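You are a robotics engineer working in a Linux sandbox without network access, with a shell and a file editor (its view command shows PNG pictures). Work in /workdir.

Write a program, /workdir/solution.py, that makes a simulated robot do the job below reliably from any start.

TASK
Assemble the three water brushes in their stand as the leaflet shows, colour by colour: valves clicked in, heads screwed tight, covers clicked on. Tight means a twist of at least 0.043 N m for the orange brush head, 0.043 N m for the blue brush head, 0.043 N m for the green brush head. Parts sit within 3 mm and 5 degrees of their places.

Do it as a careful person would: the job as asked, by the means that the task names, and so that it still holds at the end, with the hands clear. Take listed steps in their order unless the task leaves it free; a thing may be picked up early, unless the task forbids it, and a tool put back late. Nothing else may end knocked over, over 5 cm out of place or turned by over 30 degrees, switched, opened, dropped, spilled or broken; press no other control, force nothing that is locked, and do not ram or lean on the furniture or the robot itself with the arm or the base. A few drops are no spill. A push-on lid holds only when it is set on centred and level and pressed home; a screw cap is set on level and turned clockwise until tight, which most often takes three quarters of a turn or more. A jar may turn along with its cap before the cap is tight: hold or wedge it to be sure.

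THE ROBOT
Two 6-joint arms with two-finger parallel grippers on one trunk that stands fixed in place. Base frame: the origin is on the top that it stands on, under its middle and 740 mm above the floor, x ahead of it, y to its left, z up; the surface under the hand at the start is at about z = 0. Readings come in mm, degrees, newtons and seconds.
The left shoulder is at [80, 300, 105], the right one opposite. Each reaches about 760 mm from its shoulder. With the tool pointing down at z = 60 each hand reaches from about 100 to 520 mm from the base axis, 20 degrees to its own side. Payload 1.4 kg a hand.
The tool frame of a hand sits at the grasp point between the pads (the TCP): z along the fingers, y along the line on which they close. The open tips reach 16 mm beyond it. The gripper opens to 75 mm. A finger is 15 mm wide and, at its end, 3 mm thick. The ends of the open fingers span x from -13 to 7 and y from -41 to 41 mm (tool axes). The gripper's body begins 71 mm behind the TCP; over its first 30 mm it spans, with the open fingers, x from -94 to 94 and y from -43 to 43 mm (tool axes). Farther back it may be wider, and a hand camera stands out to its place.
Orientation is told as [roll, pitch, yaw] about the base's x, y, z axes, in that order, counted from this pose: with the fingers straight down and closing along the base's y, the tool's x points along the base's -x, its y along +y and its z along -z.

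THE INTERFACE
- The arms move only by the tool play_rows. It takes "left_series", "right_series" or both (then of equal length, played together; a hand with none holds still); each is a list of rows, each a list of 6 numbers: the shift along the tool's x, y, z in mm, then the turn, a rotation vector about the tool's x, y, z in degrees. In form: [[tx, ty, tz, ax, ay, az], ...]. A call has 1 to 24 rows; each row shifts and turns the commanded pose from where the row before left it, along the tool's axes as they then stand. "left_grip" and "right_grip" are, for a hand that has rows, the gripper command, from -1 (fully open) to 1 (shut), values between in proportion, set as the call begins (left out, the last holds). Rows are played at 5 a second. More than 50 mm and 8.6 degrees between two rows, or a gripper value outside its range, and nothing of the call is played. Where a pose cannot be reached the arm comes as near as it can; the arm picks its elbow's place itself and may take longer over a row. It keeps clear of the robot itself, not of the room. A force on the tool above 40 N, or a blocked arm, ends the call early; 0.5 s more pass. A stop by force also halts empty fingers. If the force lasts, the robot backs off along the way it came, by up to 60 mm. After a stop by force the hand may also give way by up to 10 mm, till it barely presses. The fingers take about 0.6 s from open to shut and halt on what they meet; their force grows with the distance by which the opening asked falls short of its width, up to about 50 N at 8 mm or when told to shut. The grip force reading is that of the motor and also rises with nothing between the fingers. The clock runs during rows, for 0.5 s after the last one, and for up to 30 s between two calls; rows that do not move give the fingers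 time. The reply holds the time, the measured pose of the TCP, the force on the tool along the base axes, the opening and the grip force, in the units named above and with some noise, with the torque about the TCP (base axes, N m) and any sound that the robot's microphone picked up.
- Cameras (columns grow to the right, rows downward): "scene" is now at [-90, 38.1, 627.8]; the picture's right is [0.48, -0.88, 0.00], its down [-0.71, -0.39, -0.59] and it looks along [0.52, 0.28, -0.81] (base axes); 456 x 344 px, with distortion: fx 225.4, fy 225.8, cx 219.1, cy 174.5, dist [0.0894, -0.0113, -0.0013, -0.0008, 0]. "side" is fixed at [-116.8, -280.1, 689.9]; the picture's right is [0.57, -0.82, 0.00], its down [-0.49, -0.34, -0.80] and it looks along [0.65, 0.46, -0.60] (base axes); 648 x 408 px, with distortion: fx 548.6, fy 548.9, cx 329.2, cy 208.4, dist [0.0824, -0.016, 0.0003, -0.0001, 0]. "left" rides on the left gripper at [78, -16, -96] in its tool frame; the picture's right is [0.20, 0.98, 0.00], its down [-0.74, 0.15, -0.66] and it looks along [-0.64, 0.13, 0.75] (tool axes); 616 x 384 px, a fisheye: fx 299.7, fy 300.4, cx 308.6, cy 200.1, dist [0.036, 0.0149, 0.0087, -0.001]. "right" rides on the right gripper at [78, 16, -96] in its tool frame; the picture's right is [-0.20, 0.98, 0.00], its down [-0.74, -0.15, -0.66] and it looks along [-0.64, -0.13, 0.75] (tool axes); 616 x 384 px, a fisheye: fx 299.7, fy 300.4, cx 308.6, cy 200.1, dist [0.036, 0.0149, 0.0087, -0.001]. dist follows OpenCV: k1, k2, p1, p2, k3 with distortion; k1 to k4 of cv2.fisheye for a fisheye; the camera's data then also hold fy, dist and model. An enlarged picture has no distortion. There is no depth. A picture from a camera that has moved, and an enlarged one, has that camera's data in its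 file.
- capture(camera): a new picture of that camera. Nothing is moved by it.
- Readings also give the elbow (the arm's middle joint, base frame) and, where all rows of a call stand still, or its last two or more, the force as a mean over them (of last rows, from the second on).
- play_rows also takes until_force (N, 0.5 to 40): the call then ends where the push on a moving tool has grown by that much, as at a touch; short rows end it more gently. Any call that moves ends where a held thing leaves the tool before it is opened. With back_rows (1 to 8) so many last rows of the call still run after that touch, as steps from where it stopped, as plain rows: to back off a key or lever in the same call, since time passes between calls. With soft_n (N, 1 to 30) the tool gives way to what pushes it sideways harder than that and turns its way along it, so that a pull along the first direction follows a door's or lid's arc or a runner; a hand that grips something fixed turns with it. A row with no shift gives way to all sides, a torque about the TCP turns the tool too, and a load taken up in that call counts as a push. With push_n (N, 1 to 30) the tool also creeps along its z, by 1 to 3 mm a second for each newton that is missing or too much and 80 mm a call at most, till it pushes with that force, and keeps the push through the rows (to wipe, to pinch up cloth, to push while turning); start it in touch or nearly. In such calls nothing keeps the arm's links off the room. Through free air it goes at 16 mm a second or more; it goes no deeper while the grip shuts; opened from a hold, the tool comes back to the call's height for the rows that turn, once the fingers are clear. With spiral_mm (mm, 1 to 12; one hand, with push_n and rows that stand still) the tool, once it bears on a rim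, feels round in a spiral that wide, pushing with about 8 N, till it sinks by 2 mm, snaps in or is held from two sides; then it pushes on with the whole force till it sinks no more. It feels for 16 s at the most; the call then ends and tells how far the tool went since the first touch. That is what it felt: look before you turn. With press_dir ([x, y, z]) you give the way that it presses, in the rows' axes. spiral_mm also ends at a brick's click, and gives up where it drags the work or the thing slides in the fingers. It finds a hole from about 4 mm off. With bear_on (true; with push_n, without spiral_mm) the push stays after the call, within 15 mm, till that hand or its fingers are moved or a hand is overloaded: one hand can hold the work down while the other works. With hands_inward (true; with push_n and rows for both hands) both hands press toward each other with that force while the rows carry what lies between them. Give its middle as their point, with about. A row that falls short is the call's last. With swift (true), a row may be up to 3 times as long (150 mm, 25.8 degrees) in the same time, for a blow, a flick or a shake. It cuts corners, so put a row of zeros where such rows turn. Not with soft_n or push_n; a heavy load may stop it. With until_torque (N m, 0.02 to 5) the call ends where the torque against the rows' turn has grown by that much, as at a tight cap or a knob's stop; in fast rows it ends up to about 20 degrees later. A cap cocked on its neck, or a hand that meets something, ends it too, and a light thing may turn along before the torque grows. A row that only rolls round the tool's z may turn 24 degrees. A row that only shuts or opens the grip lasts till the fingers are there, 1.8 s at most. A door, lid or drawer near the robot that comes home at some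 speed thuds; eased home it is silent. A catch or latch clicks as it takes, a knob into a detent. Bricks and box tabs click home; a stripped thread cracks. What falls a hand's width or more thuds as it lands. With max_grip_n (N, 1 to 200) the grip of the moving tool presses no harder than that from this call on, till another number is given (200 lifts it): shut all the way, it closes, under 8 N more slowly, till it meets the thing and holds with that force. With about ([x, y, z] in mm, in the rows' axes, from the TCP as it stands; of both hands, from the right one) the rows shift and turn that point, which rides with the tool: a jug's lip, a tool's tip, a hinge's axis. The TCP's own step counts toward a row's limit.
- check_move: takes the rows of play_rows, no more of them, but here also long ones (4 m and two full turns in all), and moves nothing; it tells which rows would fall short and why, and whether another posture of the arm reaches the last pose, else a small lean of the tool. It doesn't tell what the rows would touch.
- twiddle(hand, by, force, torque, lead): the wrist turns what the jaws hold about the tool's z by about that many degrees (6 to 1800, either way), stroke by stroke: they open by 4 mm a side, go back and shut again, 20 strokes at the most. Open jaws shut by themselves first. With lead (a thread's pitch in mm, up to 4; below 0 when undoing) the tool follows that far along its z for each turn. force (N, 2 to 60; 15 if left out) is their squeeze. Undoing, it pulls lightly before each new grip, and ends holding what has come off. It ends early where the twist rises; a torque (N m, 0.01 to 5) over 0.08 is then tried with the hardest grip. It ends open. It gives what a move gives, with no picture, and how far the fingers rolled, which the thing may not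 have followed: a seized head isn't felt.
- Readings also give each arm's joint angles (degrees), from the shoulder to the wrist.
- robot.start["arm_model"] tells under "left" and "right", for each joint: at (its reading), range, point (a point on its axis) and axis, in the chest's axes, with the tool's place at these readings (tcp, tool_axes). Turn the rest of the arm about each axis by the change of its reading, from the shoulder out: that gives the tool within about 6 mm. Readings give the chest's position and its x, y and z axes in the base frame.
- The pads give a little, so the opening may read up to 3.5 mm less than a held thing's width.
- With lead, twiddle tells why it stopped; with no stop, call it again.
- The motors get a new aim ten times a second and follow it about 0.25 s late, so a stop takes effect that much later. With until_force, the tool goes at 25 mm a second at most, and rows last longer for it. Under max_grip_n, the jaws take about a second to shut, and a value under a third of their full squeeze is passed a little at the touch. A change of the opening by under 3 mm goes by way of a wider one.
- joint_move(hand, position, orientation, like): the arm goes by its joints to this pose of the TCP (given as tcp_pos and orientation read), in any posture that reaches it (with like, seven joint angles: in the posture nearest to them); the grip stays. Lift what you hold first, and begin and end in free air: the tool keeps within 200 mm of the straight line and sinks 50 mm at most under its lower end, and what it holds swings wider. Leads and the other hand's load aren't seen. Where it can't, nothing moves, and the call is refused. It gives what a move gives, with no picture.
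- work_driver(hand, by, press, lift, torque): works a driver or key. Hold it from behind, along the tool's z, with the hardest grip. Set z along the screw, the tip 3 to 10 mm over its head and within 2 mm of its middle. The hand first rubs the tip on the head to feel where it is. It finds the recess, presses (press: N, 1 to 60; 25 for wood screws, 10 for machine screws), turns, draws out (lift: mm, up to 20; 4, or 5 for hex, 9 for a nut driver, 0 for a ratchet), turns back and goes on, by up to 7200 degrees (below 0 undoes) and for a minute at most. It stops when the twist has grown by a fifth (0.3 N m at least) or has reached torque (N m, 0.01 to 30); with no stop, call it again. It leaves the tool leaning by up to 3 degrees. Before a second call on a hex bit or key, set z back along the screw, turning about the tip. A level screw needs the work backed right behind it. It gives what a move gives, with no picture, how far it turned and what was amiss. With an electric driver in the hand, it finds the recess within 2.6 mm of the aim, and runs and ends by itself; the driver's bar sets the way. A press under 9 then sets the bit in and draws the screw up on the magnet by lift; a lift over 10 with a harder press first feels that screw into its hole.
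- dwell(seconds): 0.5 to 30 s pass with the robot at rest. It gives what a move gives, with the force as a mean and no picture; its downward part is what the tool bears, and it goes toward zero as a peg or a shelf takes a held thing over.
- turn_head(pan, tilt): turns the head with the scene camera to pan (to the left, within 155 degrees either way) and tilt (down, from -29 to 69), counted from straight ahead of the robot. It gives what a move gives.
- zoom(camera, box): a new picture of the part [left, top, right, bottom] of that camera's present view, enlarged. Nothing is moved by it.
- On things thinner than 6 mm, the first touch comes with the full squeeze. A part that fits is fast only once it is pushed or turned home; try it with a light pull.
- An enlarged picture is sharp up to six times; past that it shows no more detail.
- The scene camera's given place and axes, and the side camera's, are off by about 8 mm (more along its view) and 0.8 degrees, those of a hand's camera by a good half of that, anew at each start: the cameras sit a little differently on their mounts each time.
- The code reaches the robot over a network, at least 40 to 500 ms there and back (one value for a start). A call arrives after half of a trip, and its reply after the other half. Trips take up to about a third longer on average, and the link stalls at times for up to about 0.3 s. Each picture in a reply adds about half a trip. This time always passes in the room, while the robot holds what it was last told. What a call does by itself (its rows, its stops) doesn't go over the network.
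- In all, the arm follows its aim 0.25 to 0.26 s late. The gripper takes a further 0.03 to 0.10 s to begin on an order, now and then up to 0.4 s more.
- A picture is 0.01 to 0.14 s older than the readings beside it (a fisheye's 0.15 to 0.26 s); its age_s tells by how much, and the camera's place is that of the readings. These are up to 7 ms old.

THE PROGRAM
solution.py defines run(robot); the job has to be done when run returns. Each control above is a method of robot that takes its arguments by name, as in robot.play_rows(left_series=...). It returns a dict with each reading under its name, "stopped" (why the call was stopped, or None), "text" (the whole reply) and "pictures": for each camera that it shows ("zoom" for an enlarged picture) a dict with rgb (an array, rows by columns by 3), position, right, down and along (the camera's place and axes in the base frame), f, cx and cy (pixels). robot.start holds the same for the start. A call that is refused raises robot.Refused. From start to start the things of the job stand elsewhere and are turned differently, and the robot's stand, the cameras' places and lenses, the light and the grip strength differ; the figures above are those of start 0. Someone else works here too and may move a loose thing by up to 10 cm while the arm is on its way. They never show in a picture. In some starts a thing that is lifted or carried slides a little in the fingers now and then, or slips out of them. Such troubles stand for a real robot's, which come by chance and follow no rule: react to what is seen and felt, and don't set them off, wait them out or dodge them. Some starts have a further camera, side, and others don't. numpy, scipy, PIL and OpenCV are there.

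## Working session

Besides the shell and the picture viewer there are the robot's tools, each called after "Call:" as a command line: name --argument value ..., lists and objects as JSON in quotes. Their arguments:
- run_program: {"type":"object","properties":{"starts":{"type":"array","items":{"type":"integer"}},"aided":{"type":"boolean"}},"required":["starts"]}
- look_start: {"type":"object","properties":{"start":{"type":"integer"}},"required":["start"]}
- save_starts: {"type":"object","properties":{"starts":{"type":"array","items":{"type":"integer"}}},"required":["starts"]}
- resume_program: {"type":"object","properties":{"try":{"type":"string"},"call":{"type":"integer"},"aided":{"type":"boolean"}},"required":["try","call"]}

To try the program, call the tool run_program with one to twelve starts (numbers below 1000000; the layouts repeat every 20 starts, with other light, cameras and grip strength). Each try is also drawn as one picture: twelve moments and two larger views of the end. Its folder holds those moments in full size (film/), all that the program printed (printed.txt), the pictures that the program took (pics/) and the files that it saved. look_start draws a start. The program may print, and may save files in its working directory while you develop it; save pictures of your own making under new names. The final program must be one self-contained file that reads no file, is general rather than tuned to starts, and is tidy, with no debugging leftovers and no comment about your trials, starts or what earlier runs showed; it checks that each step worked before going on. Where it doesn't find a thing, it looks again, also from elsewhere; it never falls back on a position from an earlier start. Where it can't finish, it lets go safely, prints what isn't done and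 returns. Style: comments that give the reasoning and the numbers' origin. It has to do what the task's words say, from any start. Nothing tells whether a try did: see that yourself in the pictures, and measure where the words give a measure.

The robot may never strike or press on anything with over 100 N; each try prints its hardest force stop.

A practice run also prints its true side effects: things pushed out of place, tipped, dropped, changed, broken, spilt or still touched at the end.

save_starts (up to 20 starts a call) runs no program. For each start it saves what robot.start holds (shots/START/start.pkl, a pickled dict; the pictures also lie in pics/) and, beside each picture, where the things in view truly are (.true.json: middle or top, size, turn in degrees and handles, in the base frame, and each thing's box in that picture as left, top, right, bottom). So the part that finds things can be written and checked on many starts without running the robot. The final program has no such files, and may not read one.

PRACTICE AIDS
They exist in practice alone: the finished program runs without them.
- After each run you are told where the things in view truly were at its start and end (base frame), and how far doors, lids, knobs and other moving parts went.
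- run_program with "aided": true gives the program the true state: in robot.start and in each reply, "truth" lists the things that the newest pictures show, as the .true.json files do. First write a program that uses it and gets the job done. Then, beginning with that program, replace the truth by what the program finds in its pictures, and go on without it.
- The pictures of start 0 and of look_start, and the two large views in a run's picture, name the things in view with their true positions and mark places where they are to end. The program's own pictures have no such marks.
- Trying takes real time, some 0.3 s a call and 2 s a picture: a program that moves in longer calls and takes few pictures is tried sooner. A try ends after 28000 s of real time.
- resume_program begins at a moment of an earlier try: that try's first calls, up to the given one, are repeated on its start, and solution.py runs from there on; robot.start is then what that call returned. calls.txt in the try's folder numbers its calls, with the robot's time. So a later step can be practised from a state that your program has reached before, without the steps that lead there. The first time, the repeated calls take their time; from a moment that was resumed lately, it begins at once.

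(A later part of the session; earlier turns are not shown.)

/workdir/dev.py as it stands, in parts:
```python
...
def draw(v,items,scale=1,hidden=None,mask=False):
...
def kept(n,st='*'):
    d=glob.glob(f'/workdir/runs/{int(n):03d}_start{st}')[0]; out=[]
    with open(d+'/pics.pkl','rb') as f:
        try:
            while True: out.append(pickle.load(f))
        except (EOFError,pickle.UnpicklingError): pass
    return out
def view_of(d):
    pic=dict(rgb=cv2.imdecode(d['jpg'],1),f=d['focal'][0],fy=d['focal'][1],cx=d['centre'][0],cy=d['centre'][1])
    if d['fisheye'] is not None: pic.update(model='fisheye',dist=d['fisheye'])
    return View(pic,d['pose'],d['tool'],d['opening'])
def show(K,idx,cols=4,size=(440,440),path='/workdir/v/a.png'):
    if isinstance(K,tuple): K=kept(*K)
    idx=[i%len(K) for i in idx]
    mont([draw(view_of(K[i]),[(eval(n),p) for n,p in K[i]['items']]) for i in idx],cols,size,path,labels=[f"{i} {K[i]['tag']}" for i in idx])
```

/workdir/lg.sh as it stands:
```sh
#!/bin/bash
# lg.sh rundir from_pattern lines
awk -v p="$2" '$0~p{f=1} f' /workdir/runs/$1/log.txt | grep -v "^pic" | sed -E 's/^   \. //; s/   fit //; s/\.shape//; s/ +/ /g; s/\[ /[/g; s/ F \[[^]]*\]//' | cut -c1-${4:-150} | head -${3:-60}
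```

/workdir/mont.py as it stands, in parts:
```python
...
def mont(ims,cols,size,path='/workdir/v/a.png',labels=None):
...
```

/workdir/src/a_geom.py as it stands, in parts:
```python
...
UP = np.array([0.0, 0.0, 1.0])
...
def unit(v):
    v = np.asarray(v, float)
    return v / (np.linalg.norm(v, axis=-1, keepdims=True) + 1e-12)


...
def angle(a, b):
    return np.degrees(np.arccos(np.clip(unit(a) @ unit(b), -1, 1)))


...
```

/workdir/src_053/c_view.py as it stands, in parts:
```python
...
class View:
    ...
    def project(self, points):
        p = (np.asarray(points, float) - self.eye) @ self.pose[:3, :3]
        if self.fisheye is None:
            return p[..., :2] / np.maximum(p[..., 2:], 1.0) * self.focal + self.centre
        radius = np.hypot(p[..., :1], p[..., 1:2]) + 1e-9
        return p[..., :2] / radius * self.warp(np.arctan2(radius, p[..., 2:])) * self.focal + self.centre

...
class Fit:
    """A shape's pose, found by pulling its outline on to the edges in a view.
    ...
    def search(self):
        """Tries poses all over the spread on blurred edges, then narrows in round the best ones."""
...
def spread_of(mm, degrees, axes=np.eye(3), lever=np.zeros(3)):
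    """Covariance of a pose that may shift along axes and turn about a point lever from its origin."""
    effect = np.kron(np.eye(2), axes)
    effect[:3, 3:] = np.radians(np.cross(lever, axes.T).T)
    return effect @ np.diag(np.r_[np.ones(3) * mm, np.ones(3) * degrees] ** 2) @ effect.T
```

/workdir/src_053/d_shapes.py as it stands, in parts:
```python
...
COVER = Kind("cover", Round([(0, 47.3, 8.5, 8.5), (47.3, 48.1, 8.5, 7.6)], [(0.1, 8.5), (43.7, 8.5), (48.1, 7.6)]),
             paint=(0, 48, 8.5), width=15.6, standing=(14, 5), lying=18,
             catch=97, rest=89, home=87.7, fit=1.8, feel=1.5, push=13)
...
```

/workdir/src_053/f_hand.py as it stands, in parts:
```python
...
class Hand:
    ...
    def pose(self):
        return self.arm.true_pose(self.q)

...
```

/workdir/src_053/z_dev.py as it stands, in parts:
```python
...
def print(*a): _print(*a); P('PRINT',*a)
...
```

```bash
cd /workdir && python - <<'EOF'
import re,glob,numpy as np,collections
C=collections.Counter(); M=collections.Counter()
for d in glob.glob('runs/05[13]_start*'):
    prev=None; cover=False
    for l in open(d+'/log.txt'):
        if 'CHECKPOINT' in l: cover='cover' in l
        if l.startswith('   . '): prev=l
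        if 'arrived' in l and not cover:
            v=np.array(re.search(r'lead \[([^]]*)\]',prev)[1].split(),float); C[int(abs(v).max())]+=1
            m=np.array(re.search(r'\[([^]]*)\]',l)[1].split(),float); M[int(np.linalg.norm(m))]+=1
print(sorted(C.items())); print(sorted(M.items()))
EOF
./lg.sh 053_start66 "CHECKPOINT orange_barrel" 75 170
```

```text
[(0, 22), (1, 228), (2, 187), (3, 107), (4, 41), (5, 10), (6, 5), (7, 1), (11, 2), (12, 3)]
[(0, 340), (1, 223), (2, 38), (3, 5)]
CHECKPOINT orange_barrel 52 t 117.1 cpu 12 real 162
>> pick orange barrel
>> picking orange barrel 
<< picking [0. 56. 0. 20.]
53 120.9 [604.6 216.2 159.7] lead [2. 0. -2.] g 29.2 
54 126.5 [641.6 207.9 93.7] lead [0. 1. -0.] g 29.2 
55 129.9 [666.3 195.8 60.3] lead [1. 1. -1.] g 29.2 
loose BARREL 0.94 at [768.6 194.9 24.3] axis [-1. -0.01 0. ] moved [-0.5 1.9 6.7]
>> picking orange barrel
<< picking [0. 56. 0. 30.]
57 132.8 [666.5 196. 60.7] lead [1. 1. -1.] g 29.2 
58 134.8 [665.5 199.8 75.1] lead [-0. -0. -1.] g 29.2 
loose BARREL 0.95 at [768.2 193.7 22.5] axis [-1. -0.01 0. ] moved [-0.5 -1.2 -1.8]
60 139.1 [664.2 206.5 41.4] lead [1. -2. 2.] g 29.2 
61 142.9 [663.7 204.4 40.6] lead [2. -1. 5.] g 29.2 
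62 146.7 [664.9 205.5 42.2] lead [2. -2. 5.] g 29.2 
 arrived [0.1 -0.6 1.2] q [1. 60. 42. 38. 66. 21.]
loose BARREL 0.94 at [766.8 191.4 24. ] axis [-1. -0. -0.] moved [-1.3 -2.3 1.5]
64 150.4 [664.3 197.3 34.9] lead [1. -1. 3.] g 29.2 
 arrived [-0.5 -0.1 -0.8] q [2. 60. 43. 36. 66. 21.]
loose BARREL 0.91 at [766.1 191. 23. ] axis [-1. -0. 0.] moved [-0.7 -0.4 -1. ]
66 154.5 [663.1 197.5 33.4] lead [2. -1. 4.] g 29.2 
 arrived [-0. -0.4 0.6] q [2. 60. 44. 35. 66. 21.]
loose BARREL 0.93 at [766.2 190.9 22.7] axis [-1. -0. 0.] moved [0.1 -0.1 -0.3]
68 156.0 [664.1 197.7 36.4] lead [1. -2. 1.] g 13.2 
69 157.8 [665.5 197.2 83.3] lead [0. -1. -3.] g 13.2 
held BARREL 0.92 at [768.8 191.7 72. ] axis [-1. -0.02 -0.02] moved [1.1 1.6 -0. ]
 hold [-76.9 1.5 70.3] ang 55.9 
>> set_on orange barrel
71 159.4 stopped in row 3 (left hand): the held thing left the tool; the commanded pose is now the measured one [665.4 197.9 87.3] lead [-104. -6. 82.] g 0.0 stopped in r
72 160.2 [665.4 197.4 87.7] lead [-0. 0. -0.] g 0.0 
PRINT orange barrel: the arm stopped (stopped in row 3 (left hand): the held thing left the tool; the commanded pose is now the measured one)
>> recover orange barrel 
73 161.0 [665.2 197.1 87.7] lead [0. 0. -0.] g 0.0 
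74 162.2 [665.2 197.1 87.7] lead [0. 0. -0.] g 29.0 
75 164.4 [668.6 196.8 141.3] lead [1. 0. 6.] g 29.0 
76 165.8 [668.1 196.8 146.3] lead [2. 0. 1.] g 74.8 
>> look_again 
77 171.3 [486.1 273.4 253. ] lead [-3. 0. 2.] g 74.8 
78 173.5 [427.6 285.7 267.1] lead [-3. -0. 1.] g 74.8 
80 175.0 [427.4 283.9 266.8] lead [-1. -1. 1.] g 74.8 
82 178.8 [308.7 232.5 170.5] lead [-1. 0. 0.] g 74.8 
find_stand STAND 0.25 at [408.6 168.1 57.4] axis [-0. 0.01 1. ] moved [0.1 14.6 9.6]
find_stand STAND 0.22 at [267.8 247.9 43.2] axis [-0.02 -0.01 1. ] moved [-0.9 17.7 -4.5]
find_stand STAND 0.20 at [327.4 220.5 74.3] axis [0.03 -0. 1. ] moved [-6.2 -13.4 26.6]
find_stand STAND 0.40 at [262.3 273.9 79.2] axis [-0.13 -0.02 0.99] moved [-10.4 12.4 31.5]
find_stand STAND 0.34 at [214.6 277.8 68. ] axis [-0.03 -0.04 1. ] moved [6.8 11.4 20.3]
find_stand STAND 0.23 at [408. 186.4 58.3] axis [0.03 -0.01 1. ] moved [10.7 3.9 10.6]
find_stand STAND 0.35 at [478.9 211.9 47.7] axis [0.01 -0.01 1. ] moved [1.4 -0.3 0. ]
find_stand STAND 0.31 at [411.5 212.5 54.4] axis [0.04 -0.01 1. ] moved [-1.1 -1.9 6.7]
find_stand STAND 0.31 at [411.4 212.5 54.5] axis [0.04 -0.01 1. ] moved [8.8 1.7 6.7]
find_stand STAND 0.37 at [348.1 180.7 48.4] axis [-0.02 -0.03 1. ] moved [6.8 -1.3 0.6]
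find_stand STAND 0.28 at [317.2 277.2 68.8] axis [0.02 -0.05 1. ] moved [-14.7 12.3 21.1]
find_stand STAND 0.32 at [259.9 285.1 48.2] axis [0.02 0.02 1. ] moved [-7.1 23.9 0.5]
find_stand STAND 0.56 at [411.5 181.9 53.9] axis [0.05 -0.08 1. ] moved [0. -1.5 6.1]
find_stand STAND 1.00 at [478.9 181. 47.4] axis [0.01 0. 1. ] moved [2.5 -0.2 -0.3]
find_stand STAND 0.20 at [349.2 209.9 42.4] axis [-0.04 0.01 1. ] moved [8.6 -3.1 -5.3]
find_stand STAND 0.57 at [411.5 181.9 53.8] axis [0.04 -0.08 1. ] moved [8.3 2.1 6.1]
find_stand STAND 0.23 at [207.4 248.3 46. ] axis [-0. -0.01 1. ] moved [2. 12.8 -1.7]
find_stand STAND 0.23 at [267.9 247.8 43.9] axis [-0.05 -0.02 1. ] moved [-2.3 17.3 -3.8]
84 185.3 [360.8 242.2 165.5] lead [2. -1. -0.] g 74.8 
85 190.7 [479. 263.2 151. ] lead [1. 0. -1.] g 74.8 
86 195.5 [590.3 234.1 159.4] lead [1. -2. -2.] g 74.8 
recognise BARREL 0.94 at [763.4 195.9 26.8] axis [-0.94 -0.33 -0.09] moved [-5. 6.7 8.8]
recognise COVER 0.82 at [746.6 165.5 -1.4] axis [-0.95 -0.3 -0.05] moved [24.1 -12.3 -20.4]
recognise BARREL 0.91 at [767.4 131.5 21.3] axis [-1. 0.01 0.01] moved [-4.9 4. 3.4]
recognise COVER 0.72 at [689.6 115.3 3.3] axis [1. 0.03 0.03] moved [12.7 -13.1 -15.7]
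recognise COVER 0.79 at [738.1 114.6 2.9] axis [-1. 0.05 0.05] moved [13.2 -13.8 -16. ]
recognise BARREL 0.91 at [767.6 252.1 20.8] axis [-1. 0. 0.01] moved [-3.3 1.1 2.9]
recognise COVER 0.80 at [699.1 244.5 -1.2] axis [1. -0.01 -0.03] moved [23.6 -6.8 -20.2]
recognise COVER 0.79 at [742.7 244.2 -2.1] axis [-1. 0.01 0.03] moved [19.2 -7.1 -21.1]
91 203.3 [491.6 266.1 160.8] lead [-1. 1. 2.] g 74.8 
92 208.7 [437.4 258.7 217.5] lead [-2. -0. 2.] g 74.8 
93 213.3 [427.8 283.8 264.9] lead [-1. -0. 3.] g 74.8 
recognise VALVE 0.92 at [328.5 131.7 6.8] axis [0. 0. 1.] moved [-0.5 -1.2 -0.7]
```

```bash
cd /workdir && awk '/PRINT orange barrel: the arm stopped/{n++} n==1' runs/053_start66/log.txt | grep -v "^pic" | grep -v -E "recognise|find_stand" | sed -E 's/^   \. //; s/   fit //; s/\.shape//; s/ +/ /g; s/\[ /[/g' | cut -c1-150 | awk '/>> pick orange/{k++} k>=1' | grep -v -E "^[0-9]+ .* g 74" | head -90 | tail -82; grep -c . runs/053_start66/printed.txt; python -c "
from dev import *
K=kept(53,66); idx=[i for i,k in enumerate(K) if k['tag'].startswith(('loose','pick')) and k['items'] and k['items'][0][0]=='BARREL.shape'][:22]; print([(i,K[i]['tag']) for i in idx])"
```

```text
>> pick orange barrel
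>> picking orange barrel 
<< picking [0. 50. 0. 20.]
110 241.5 [209.1 214.6 177.6] lead [0. 1. -1.] F [-0.1, -0.1, 0.1] g 28.8 
111 247.0 [456.3 128.5 153.2] lead [4. 1. 1.] F [-3.2, 0.6, -1.1] g 28.8 
112 251.0 [663.2 164.7 62.6] lead [1. 1. -1.] F [-1.9, -0.1, -0.7] g 28.8 
loose BARREL 0.94 at [763.5 198.9 27. ] axis [-0.92 -0.36 -0.11] moved [0.1 3.1 0.2]
>> picking orange barrel
<< picking [0. 50. 0. 20.]
114 256.4 [663.9 168.7 43.4] lead [0. -0. -6.] F [-0.3, 0.7, 1.3] g 28.8 
115 260.0 [663. 169.5 36.1] lead [1. -1. -3.] F [-1.3, 0.8, 0.2] g 28.8 
 arrived [1. -1. 1.9] q [12. 51. 60. 23. 96. 37.]
loose BARREL 0.95 at [762.8 195.9 27.2] axis [-0.93 -0.36 -0.12] moved [-0.7 -3. 0.3]
117 263.8 [665.1 165. 30.3] lead [-1. -3. -8.] F [-2.1, 0.3, 1.0] g 28.8 
118 267.6 [664.8 162.3 30.3] lead [-1. -2. -10.] F [-1.0, 0.0, 1.2] g 28.8 
119 271.4 [665.8 161.8 30.3] lead [-2. -1. -12.] F [-2.3, 0.3, 1.4] g 28.8 
120 275.2 [666. 161.9 30.3] lead [-3. -1. -12.] F [-0.1, 0.2, 2.1] g 28.8 
 arrived [-1.6 0.7 -2.8] q [12. 52. 60. 22. 96. 37.]
loose BARREL 0.95 at [762.4 195.7 27.1] axis [-0.93 -0.36 -0.12] moved [-0.5 -0.2 -0.2]
122 279.3 [663.5 162.5 30.1] lead [-2. -2. -12.] F [-0.9, 1.0, 1.6] g 28.8 
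123 283.1 [663.5 162.2 30.1] lead [-1. -2. -12.] F [-1.1, 0.8, 0.9] g 28.8 
124 286.9 [664.9 162.1 30.1] lead [-2. -1. -12.] F [0.4, 0.5, 2.7] g 28.8 
125 290.7 [664.4 162.1 30.1] lead [-2. -1. -12.] F [-0.9, 0.4, 1.2] g 28.8 
 arrived [-0.3 0.1 -2.6] q [12. 52. 60. 22. 96. 37.]
loose BARREL 0.96 at [762.6 195.8 26.7] axis [-0.93 -0.36 -0.12] moved [0.2 0.1 -0.3]
127 294.9 [664.5 162. 30.1] lead [-2. -1. -12.] F [-1.1, 0.6, 1.8] g 28.8 
128 298.7 [664.5 162.3 29.9] lead [-2. -1. -12.] F [-0.5, -0.1, 1.7] g 28.8 
129 302.5 [664.5 162.5 30. ] lead [-2. -1. -12.] F [-1.7, -0.2, 0.9] g 28.8 
130 306.3 [664.3 162.3 30. ] lead [-2. -1. -12.] F [-1.8, 0.5, 1.9] g 28.8 
 arrived [0.1 0. -2.8] q [12. 52. 60. 22. 96. 37.]
131 307.5 [664.3 162.1 30. ] lead [-2. -1. -12.] F [0.3, 0.2, 1.2] g 0.0 
PRINT orange barrel: the fingers stand at 0 mm, not on it
>> recover orange barrel 
132 308.4 [664.1 162.3 29.9] lead [0. -0. 0.] F [-1.4, 0.5, -1.4] g 0.0 
133 310.0 [665.1 161.3 30.9] lead [-1. 1. -1.] F [-0.6, 0.2, -0.1] g 29.0 
134 312.2 [665.4 161.7 84.6] lead [-0. -0. 2.] F [-1.6, 1.1, -0.9] g 29.0 
>> pick orange barrel
>> picking orange barrel 
<< picking [0. 50. 0. 10.]
135 314.4 [665.5 161.7 84.6] lead [-1. -0. 2.] F [-1.1, 0.2, -0.6] g 29.0 
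136 316.5 [665.7 160.5 64.7] lead [-1. -0. -5.] F [-3.6, 1.0, -0.7] g 29.0 
loose BARREL 0.34 at [766.4 201.8 32.2] axis [-0.94 -0.34 -0.11] moved [3.7 6. 5.5]
PRINT orange barrel: it is not seen where it was
>> recover orange barrel 
138 317.6 [665.7 160.9 63.3] lead [-0. -0. 2.] F [2.3, -0.2, 1.6] g 29.0 
139 318.8 [665.7 161. 63.1] lead [-0. -0. 2.] F [1.4, -0.6, -0.9] g 29.0 
140 321.3 [666.1 160.8 106.8] lead [0. 0. 4.] F [8.1, -1.7, 0.4] g 29.0 
>> look_again 
>> pick orange barrel
>> picking orange barrel 
<< picking [-8. 44. 0. 10.]
176 396.7 [210.1 214.7 178. ] lead [-1. 1. -1.] F [0.4, 0.6, 0.0] g 29.6 
177 402.2 [574.2 136.3 142.5] lead [2. 0. -0.] F [-5.2, 1.7, -2.5] g 29.6 
178 404.8 [701.8 205.2 64.5] lead [1. 0. -4.] F [0.0, -1.3, 1.2] g 29.6 
loose BARREL 0.90 at [802.7 187. 29.5] axis [-0.98 0.16 -0.13] moved [-0.2 2.7 1.5]
>> picking orange barrel
<< picking [-8. 44. 0. 10.]
180 410.4 [699.3 210. 35.3] lead [1. -0. 4.] F [1.5, 0.2, -0.1] g 29.6 
181 414.4 [701.2 209.4 38.4] lead [0. -0. 4.] F [-0.6, 0.6, 0.2] g 29.6 
 arrived [-0.5 0.2 0.4] q [4. 65. 35. 33. 72. -2.]
loose BARREL 0.85 at [802. 185.5 29.9] axis [-0.98 0.16 -0.14] moved [-0.7 -1.5 0.3]
183 418.2 [699.9 207.1 29. ] lead [1. -1. 2.] F [0.0, 0.8, 0.0] g 29.6 
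184 422.0 [701. 206.4 28.5] lead [-0. -1. 2.] F [2.7, 0.4, 1.2] g 29.6 
185 425.8 [700. 206.1 28.3] lead [-0. -0. 2.] F [2.0, -0.3, 0.7] g 29.6 
 arrived [-0.3 0.5 -0.2] q [4. 63. 40. 29. 72. -2.]
loose BARREL 0.86 at [801.3 184. 29.6] axis [-0.98 0.17 -0.14] moved [-0.8 -1.6 -0.3]
187 428.3 [700.4 207. 32.1] lead [-1. -1. -2.] F [1.7, -0.2, 2.5] g 11.2 
188 429.5 stopped in row 3 (left hand): the held thing left the tool; the commanded pose is now the measured one [701.5 208.1 49.3] lead [-1. -2. 9.] 
189 430.3 [701.4 208.5 48.8] lead [0. -0. 0.] F [-1.1, 0.2, -1.3] g 0.0 
6
[(25, 'loose 0.94'), (26, 'loose 0.95'), (27, 'loose 0.94'), (28, 'loose 0.91'), (29, 'loose 0.93'), (30, 'pick 0.92'), (50, 'loose 0.94'), (51, 'loose 0.95'), (52, 'loose 0.95'), (53, 'loose 0.96'), (54, 'loose 0.34'), (75, 'loose 0.90'), (76, 'loose 0.85'), (77, 'loose 0.86'), (95, 'loose 0.91'), (96, 'loose 0.90'), (97, 'loose 0.89'), (98, 'loose 0.88'), (99, 'loose 0.92'), (100, 'loose 0.90'), (101, 'loose 0.84'), (102, 'loose 0.84')]
```

```bash
cd /workdir && python -c "
from dev import *
show((53,66),[29,30,50,53,54,77,98,102],4,(420,420))"
```

```text
(no output)
```

View /workdir/v/a.png

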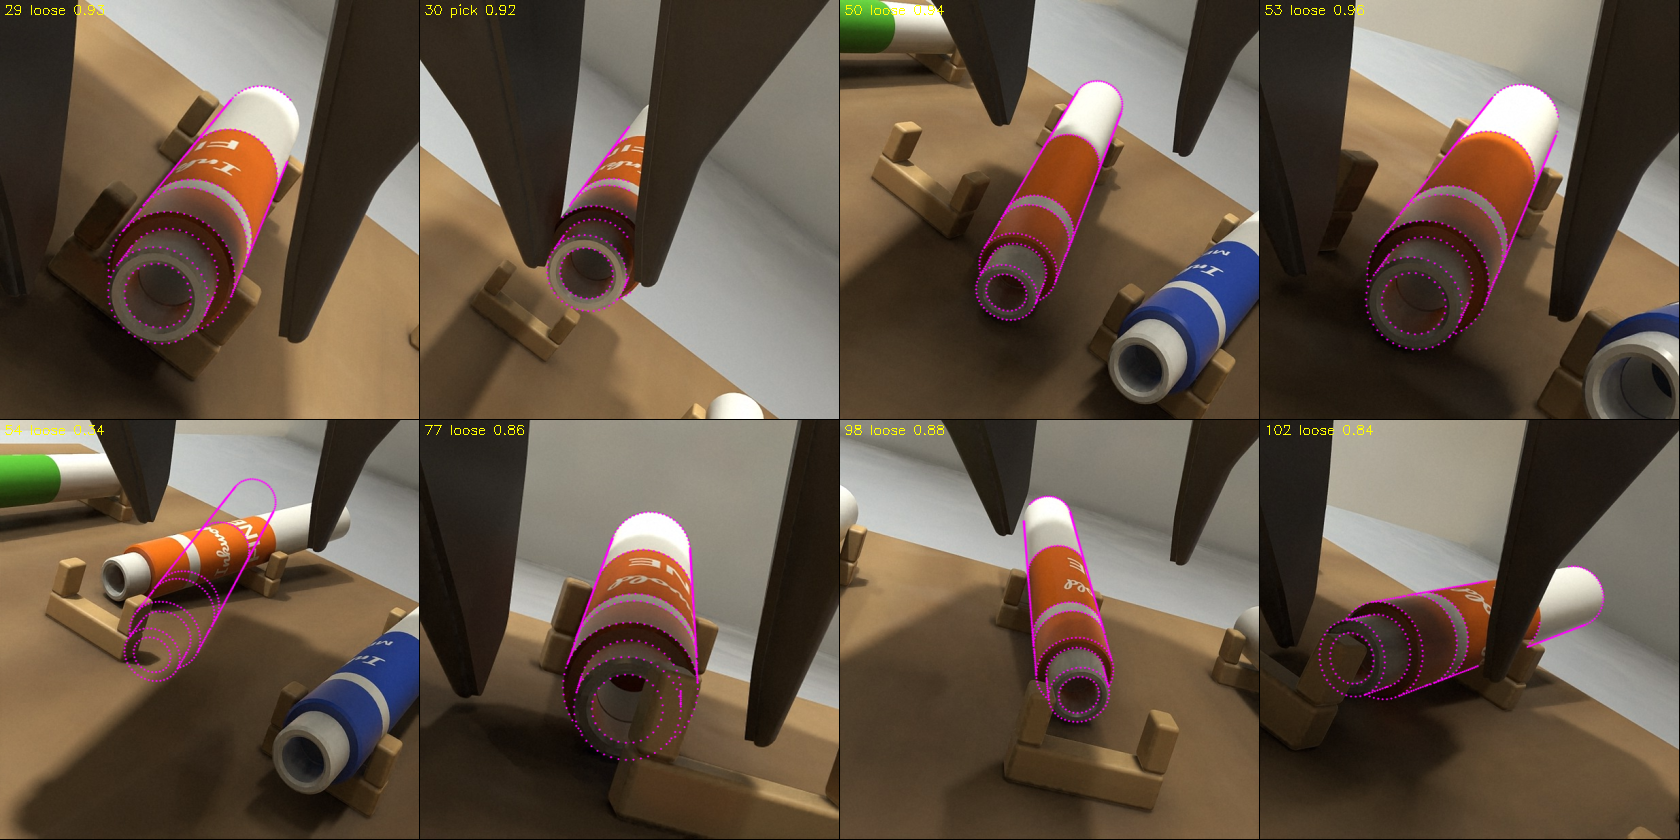

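```bash
cd /workdir && python - <<'EOF'
from dev import *
K=kept(53,66); pose=K[29]['items'][0][1]; floor=K[29]['floor']
ax=unit(pose[:3,2]*[1,1,0]); lat=np.cross(UP,ax); o=pose[:3,3]*[1,1,0]+floor*UP
ims=[]
for i in (25,27,50,54):
    v=view_of(K[i]); im=cv2.resize(v.rgb[:,:,::-1],None,fx=1,fy=1).copy()
    for m in (22,82):
        P=np.array([o+ax*(m+a)+lat*l+UP*z for a in(-3,3) for l in(-14,14) for z in(0,15)]); u=v.project(P).round().astype(int)
        for a in range(8):
            for b in (1,2,4):
                if not a&b: cv2.line(im,tuple(u[a]),tuple(u[a|b]),(255,0,255),1)
    ims.append(np.ascontiguousarray(im[::-1,::-1]))
K=kept(53,110); idx=[i for i,k in enumerate(K) if k['tag'].startswith('loose') and k['items'] and k['items'][0][0]=='COVER.shape']
print([(i,K[i]['tag']) for i in idx])
low=sorted(idx,key=lambda i:K[i]['tag'])[:4]
ims+=[draw(view_of(K[i]),[(eval(n),p) for n,p in K[i]['items']]) for i in low]
mont(ims,4,(420,420),'v/a.png',labels=['']*4+[f"{i} {K[i]['tag']}" for i in low])
EOF
```

```text
[(124, 'loose 0.68'), (125, 'loose 0.69'), (126, 'loose 0.76'), (127, 'loose 0.75'), (128, 'loose 0.49'), (155, 'loose 0.68'), (156, 'loose 0.73'), (157, 'loose 0.71'), (158, 'loose 0.72'), (159, 'loose 0.74'), (172, 'loose 0.90'), (173, 'loose 0.89'), (174, 'loose 0.85'), (175, 'loose 0.74'), (176, 'loose 0.75')]
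```

View /workdir/v/a.png

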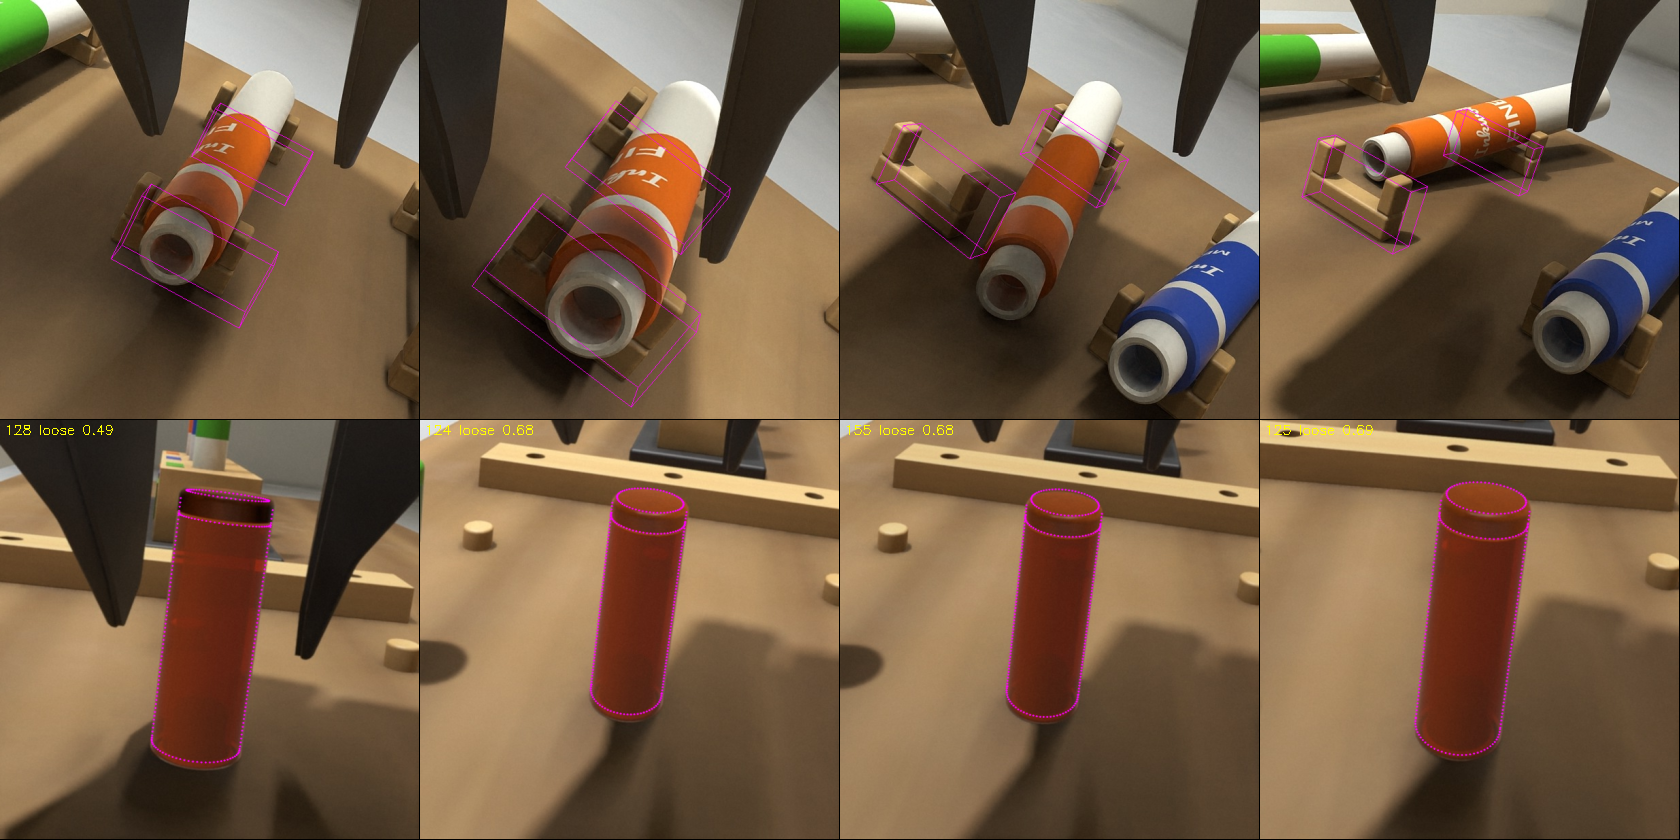

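```bash
cd /workdir && cat > t34.py <<'EOF'
from dev import *
import sys
K=kept(53,110)
for i in (124,126,128,155,157,159,172,175,176):
    k=K[i]; v=view_of(k); p=k['items'][0][1]; row=[]
    for mm,z,deg in ((1.5,1.2,.5),(3,2.5,.5),(3,2.5,1.5),(5,4,2)):
        f=Fit(v,COVER.shape,p,spread_of([mm,mm,z],deg,lever=UP*18)); row.append('%.2f %s %.1f'%(f.support,(f.pose[:3,3]-p[:3,3]).round(1),angle(f.pose[:3,2],UP)))
    print(i,k['tag'],v.size,round(v.focal[0]/np.linalg.norm(v.eye-p[:3,3]),1),'|'.join(row))
k=K[128]; v=view_of(k); p=k['items'][0][1]
a=draw(v,[(COVER.shape,p)],2); cv2.imwrite('v/a.png',np.hstack([a,draw(v,[],2)]))
EOF
python t34.py
```

```text
124 loose 0.68 [616 616] 5.5 0.69 [-0.2 -0.   0.1] 0.2|0.69 [-0.2 -0.   0.2] 0.2|0.88 [-3.8 -0.5  1.2] 1.4|0.88 [-3.8 -0.5  1.2] 1.4
126 loose 0.76 [616 616] 7.5 0.77 [ 0. -0. -0.] 1.0|0.77 [ 0. -0. -0.] 1.0|0.79 [ 0.1 -0.  -0. ] 1.0|0.73 [ 0.4  0.  -0.4] 2.8
128 loose 0.49 [616 616] 7.4 0.70 [-1.5  0.2  0.8] 1.1|0.73 [-1.5  0.2  0.8] 1.1|0.71 [-2.9  0.2  0. ] 3.2|0.70 [-1.5  0.2  0.1] 4.9
155 loose 0.68 [616 616] 5.6 0.84 [-2.  -0.3  0.1] 0.4|0.73 [-0.5 -0.1  0.7] 1.9|0.88 [-2.2 -0.3 -0.1] 1.4|0.87 [-2.2 -0.3 -0.1] 1.4
157 loose 0.71 [616 616] 7.4 0.71 [ 0. -0. -0.] 1.0|0.71 [ 0. -0. -0.] 0.9|0.69 [-1.5  0.2 -1.1] 3.9|0.70 [-1.5  0.2 -1.1] 4.1
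159 loose 0.74 [616 616] 7.5 0.74 [-0. -0.  0.] 0.8|0.75 [-0.1  0.   0. ] 0.8|0.74 [-2.1  0.1 -0.7] 3.5|0.68 [-2.   0.3 -0.7] 3.6
172 loose 0.90 [616 616] 5.9 0.87 [-0.  0.  0.] 0.4|0.87 [-0.  0.  0.] 0.4|0.80 [-0.3  0.2  0.3] 0.7|0.80 [-0.3  0.2  0.3] 0.7
175 loose 0.74 [616 616] 7.6 0.77 [ 0.  -0.  -0.1] 1.1|0.75 [ 0.5 -0.4 -0. ] 0.6|0.75 [ 0.5 -0.4 -0. ] 0.5|0.75 [ 0.5 -0.4 -0. ] 0.6
176 loose 0.75 [616 616] 7.6 0.74 [-0.  0.  0.] 1.0|0.73 [-0.  0.  0.] 1.0|0.74 [-0.  0. -0.] 1.0|0.74 [-0.  0. -0.] 1.0
```

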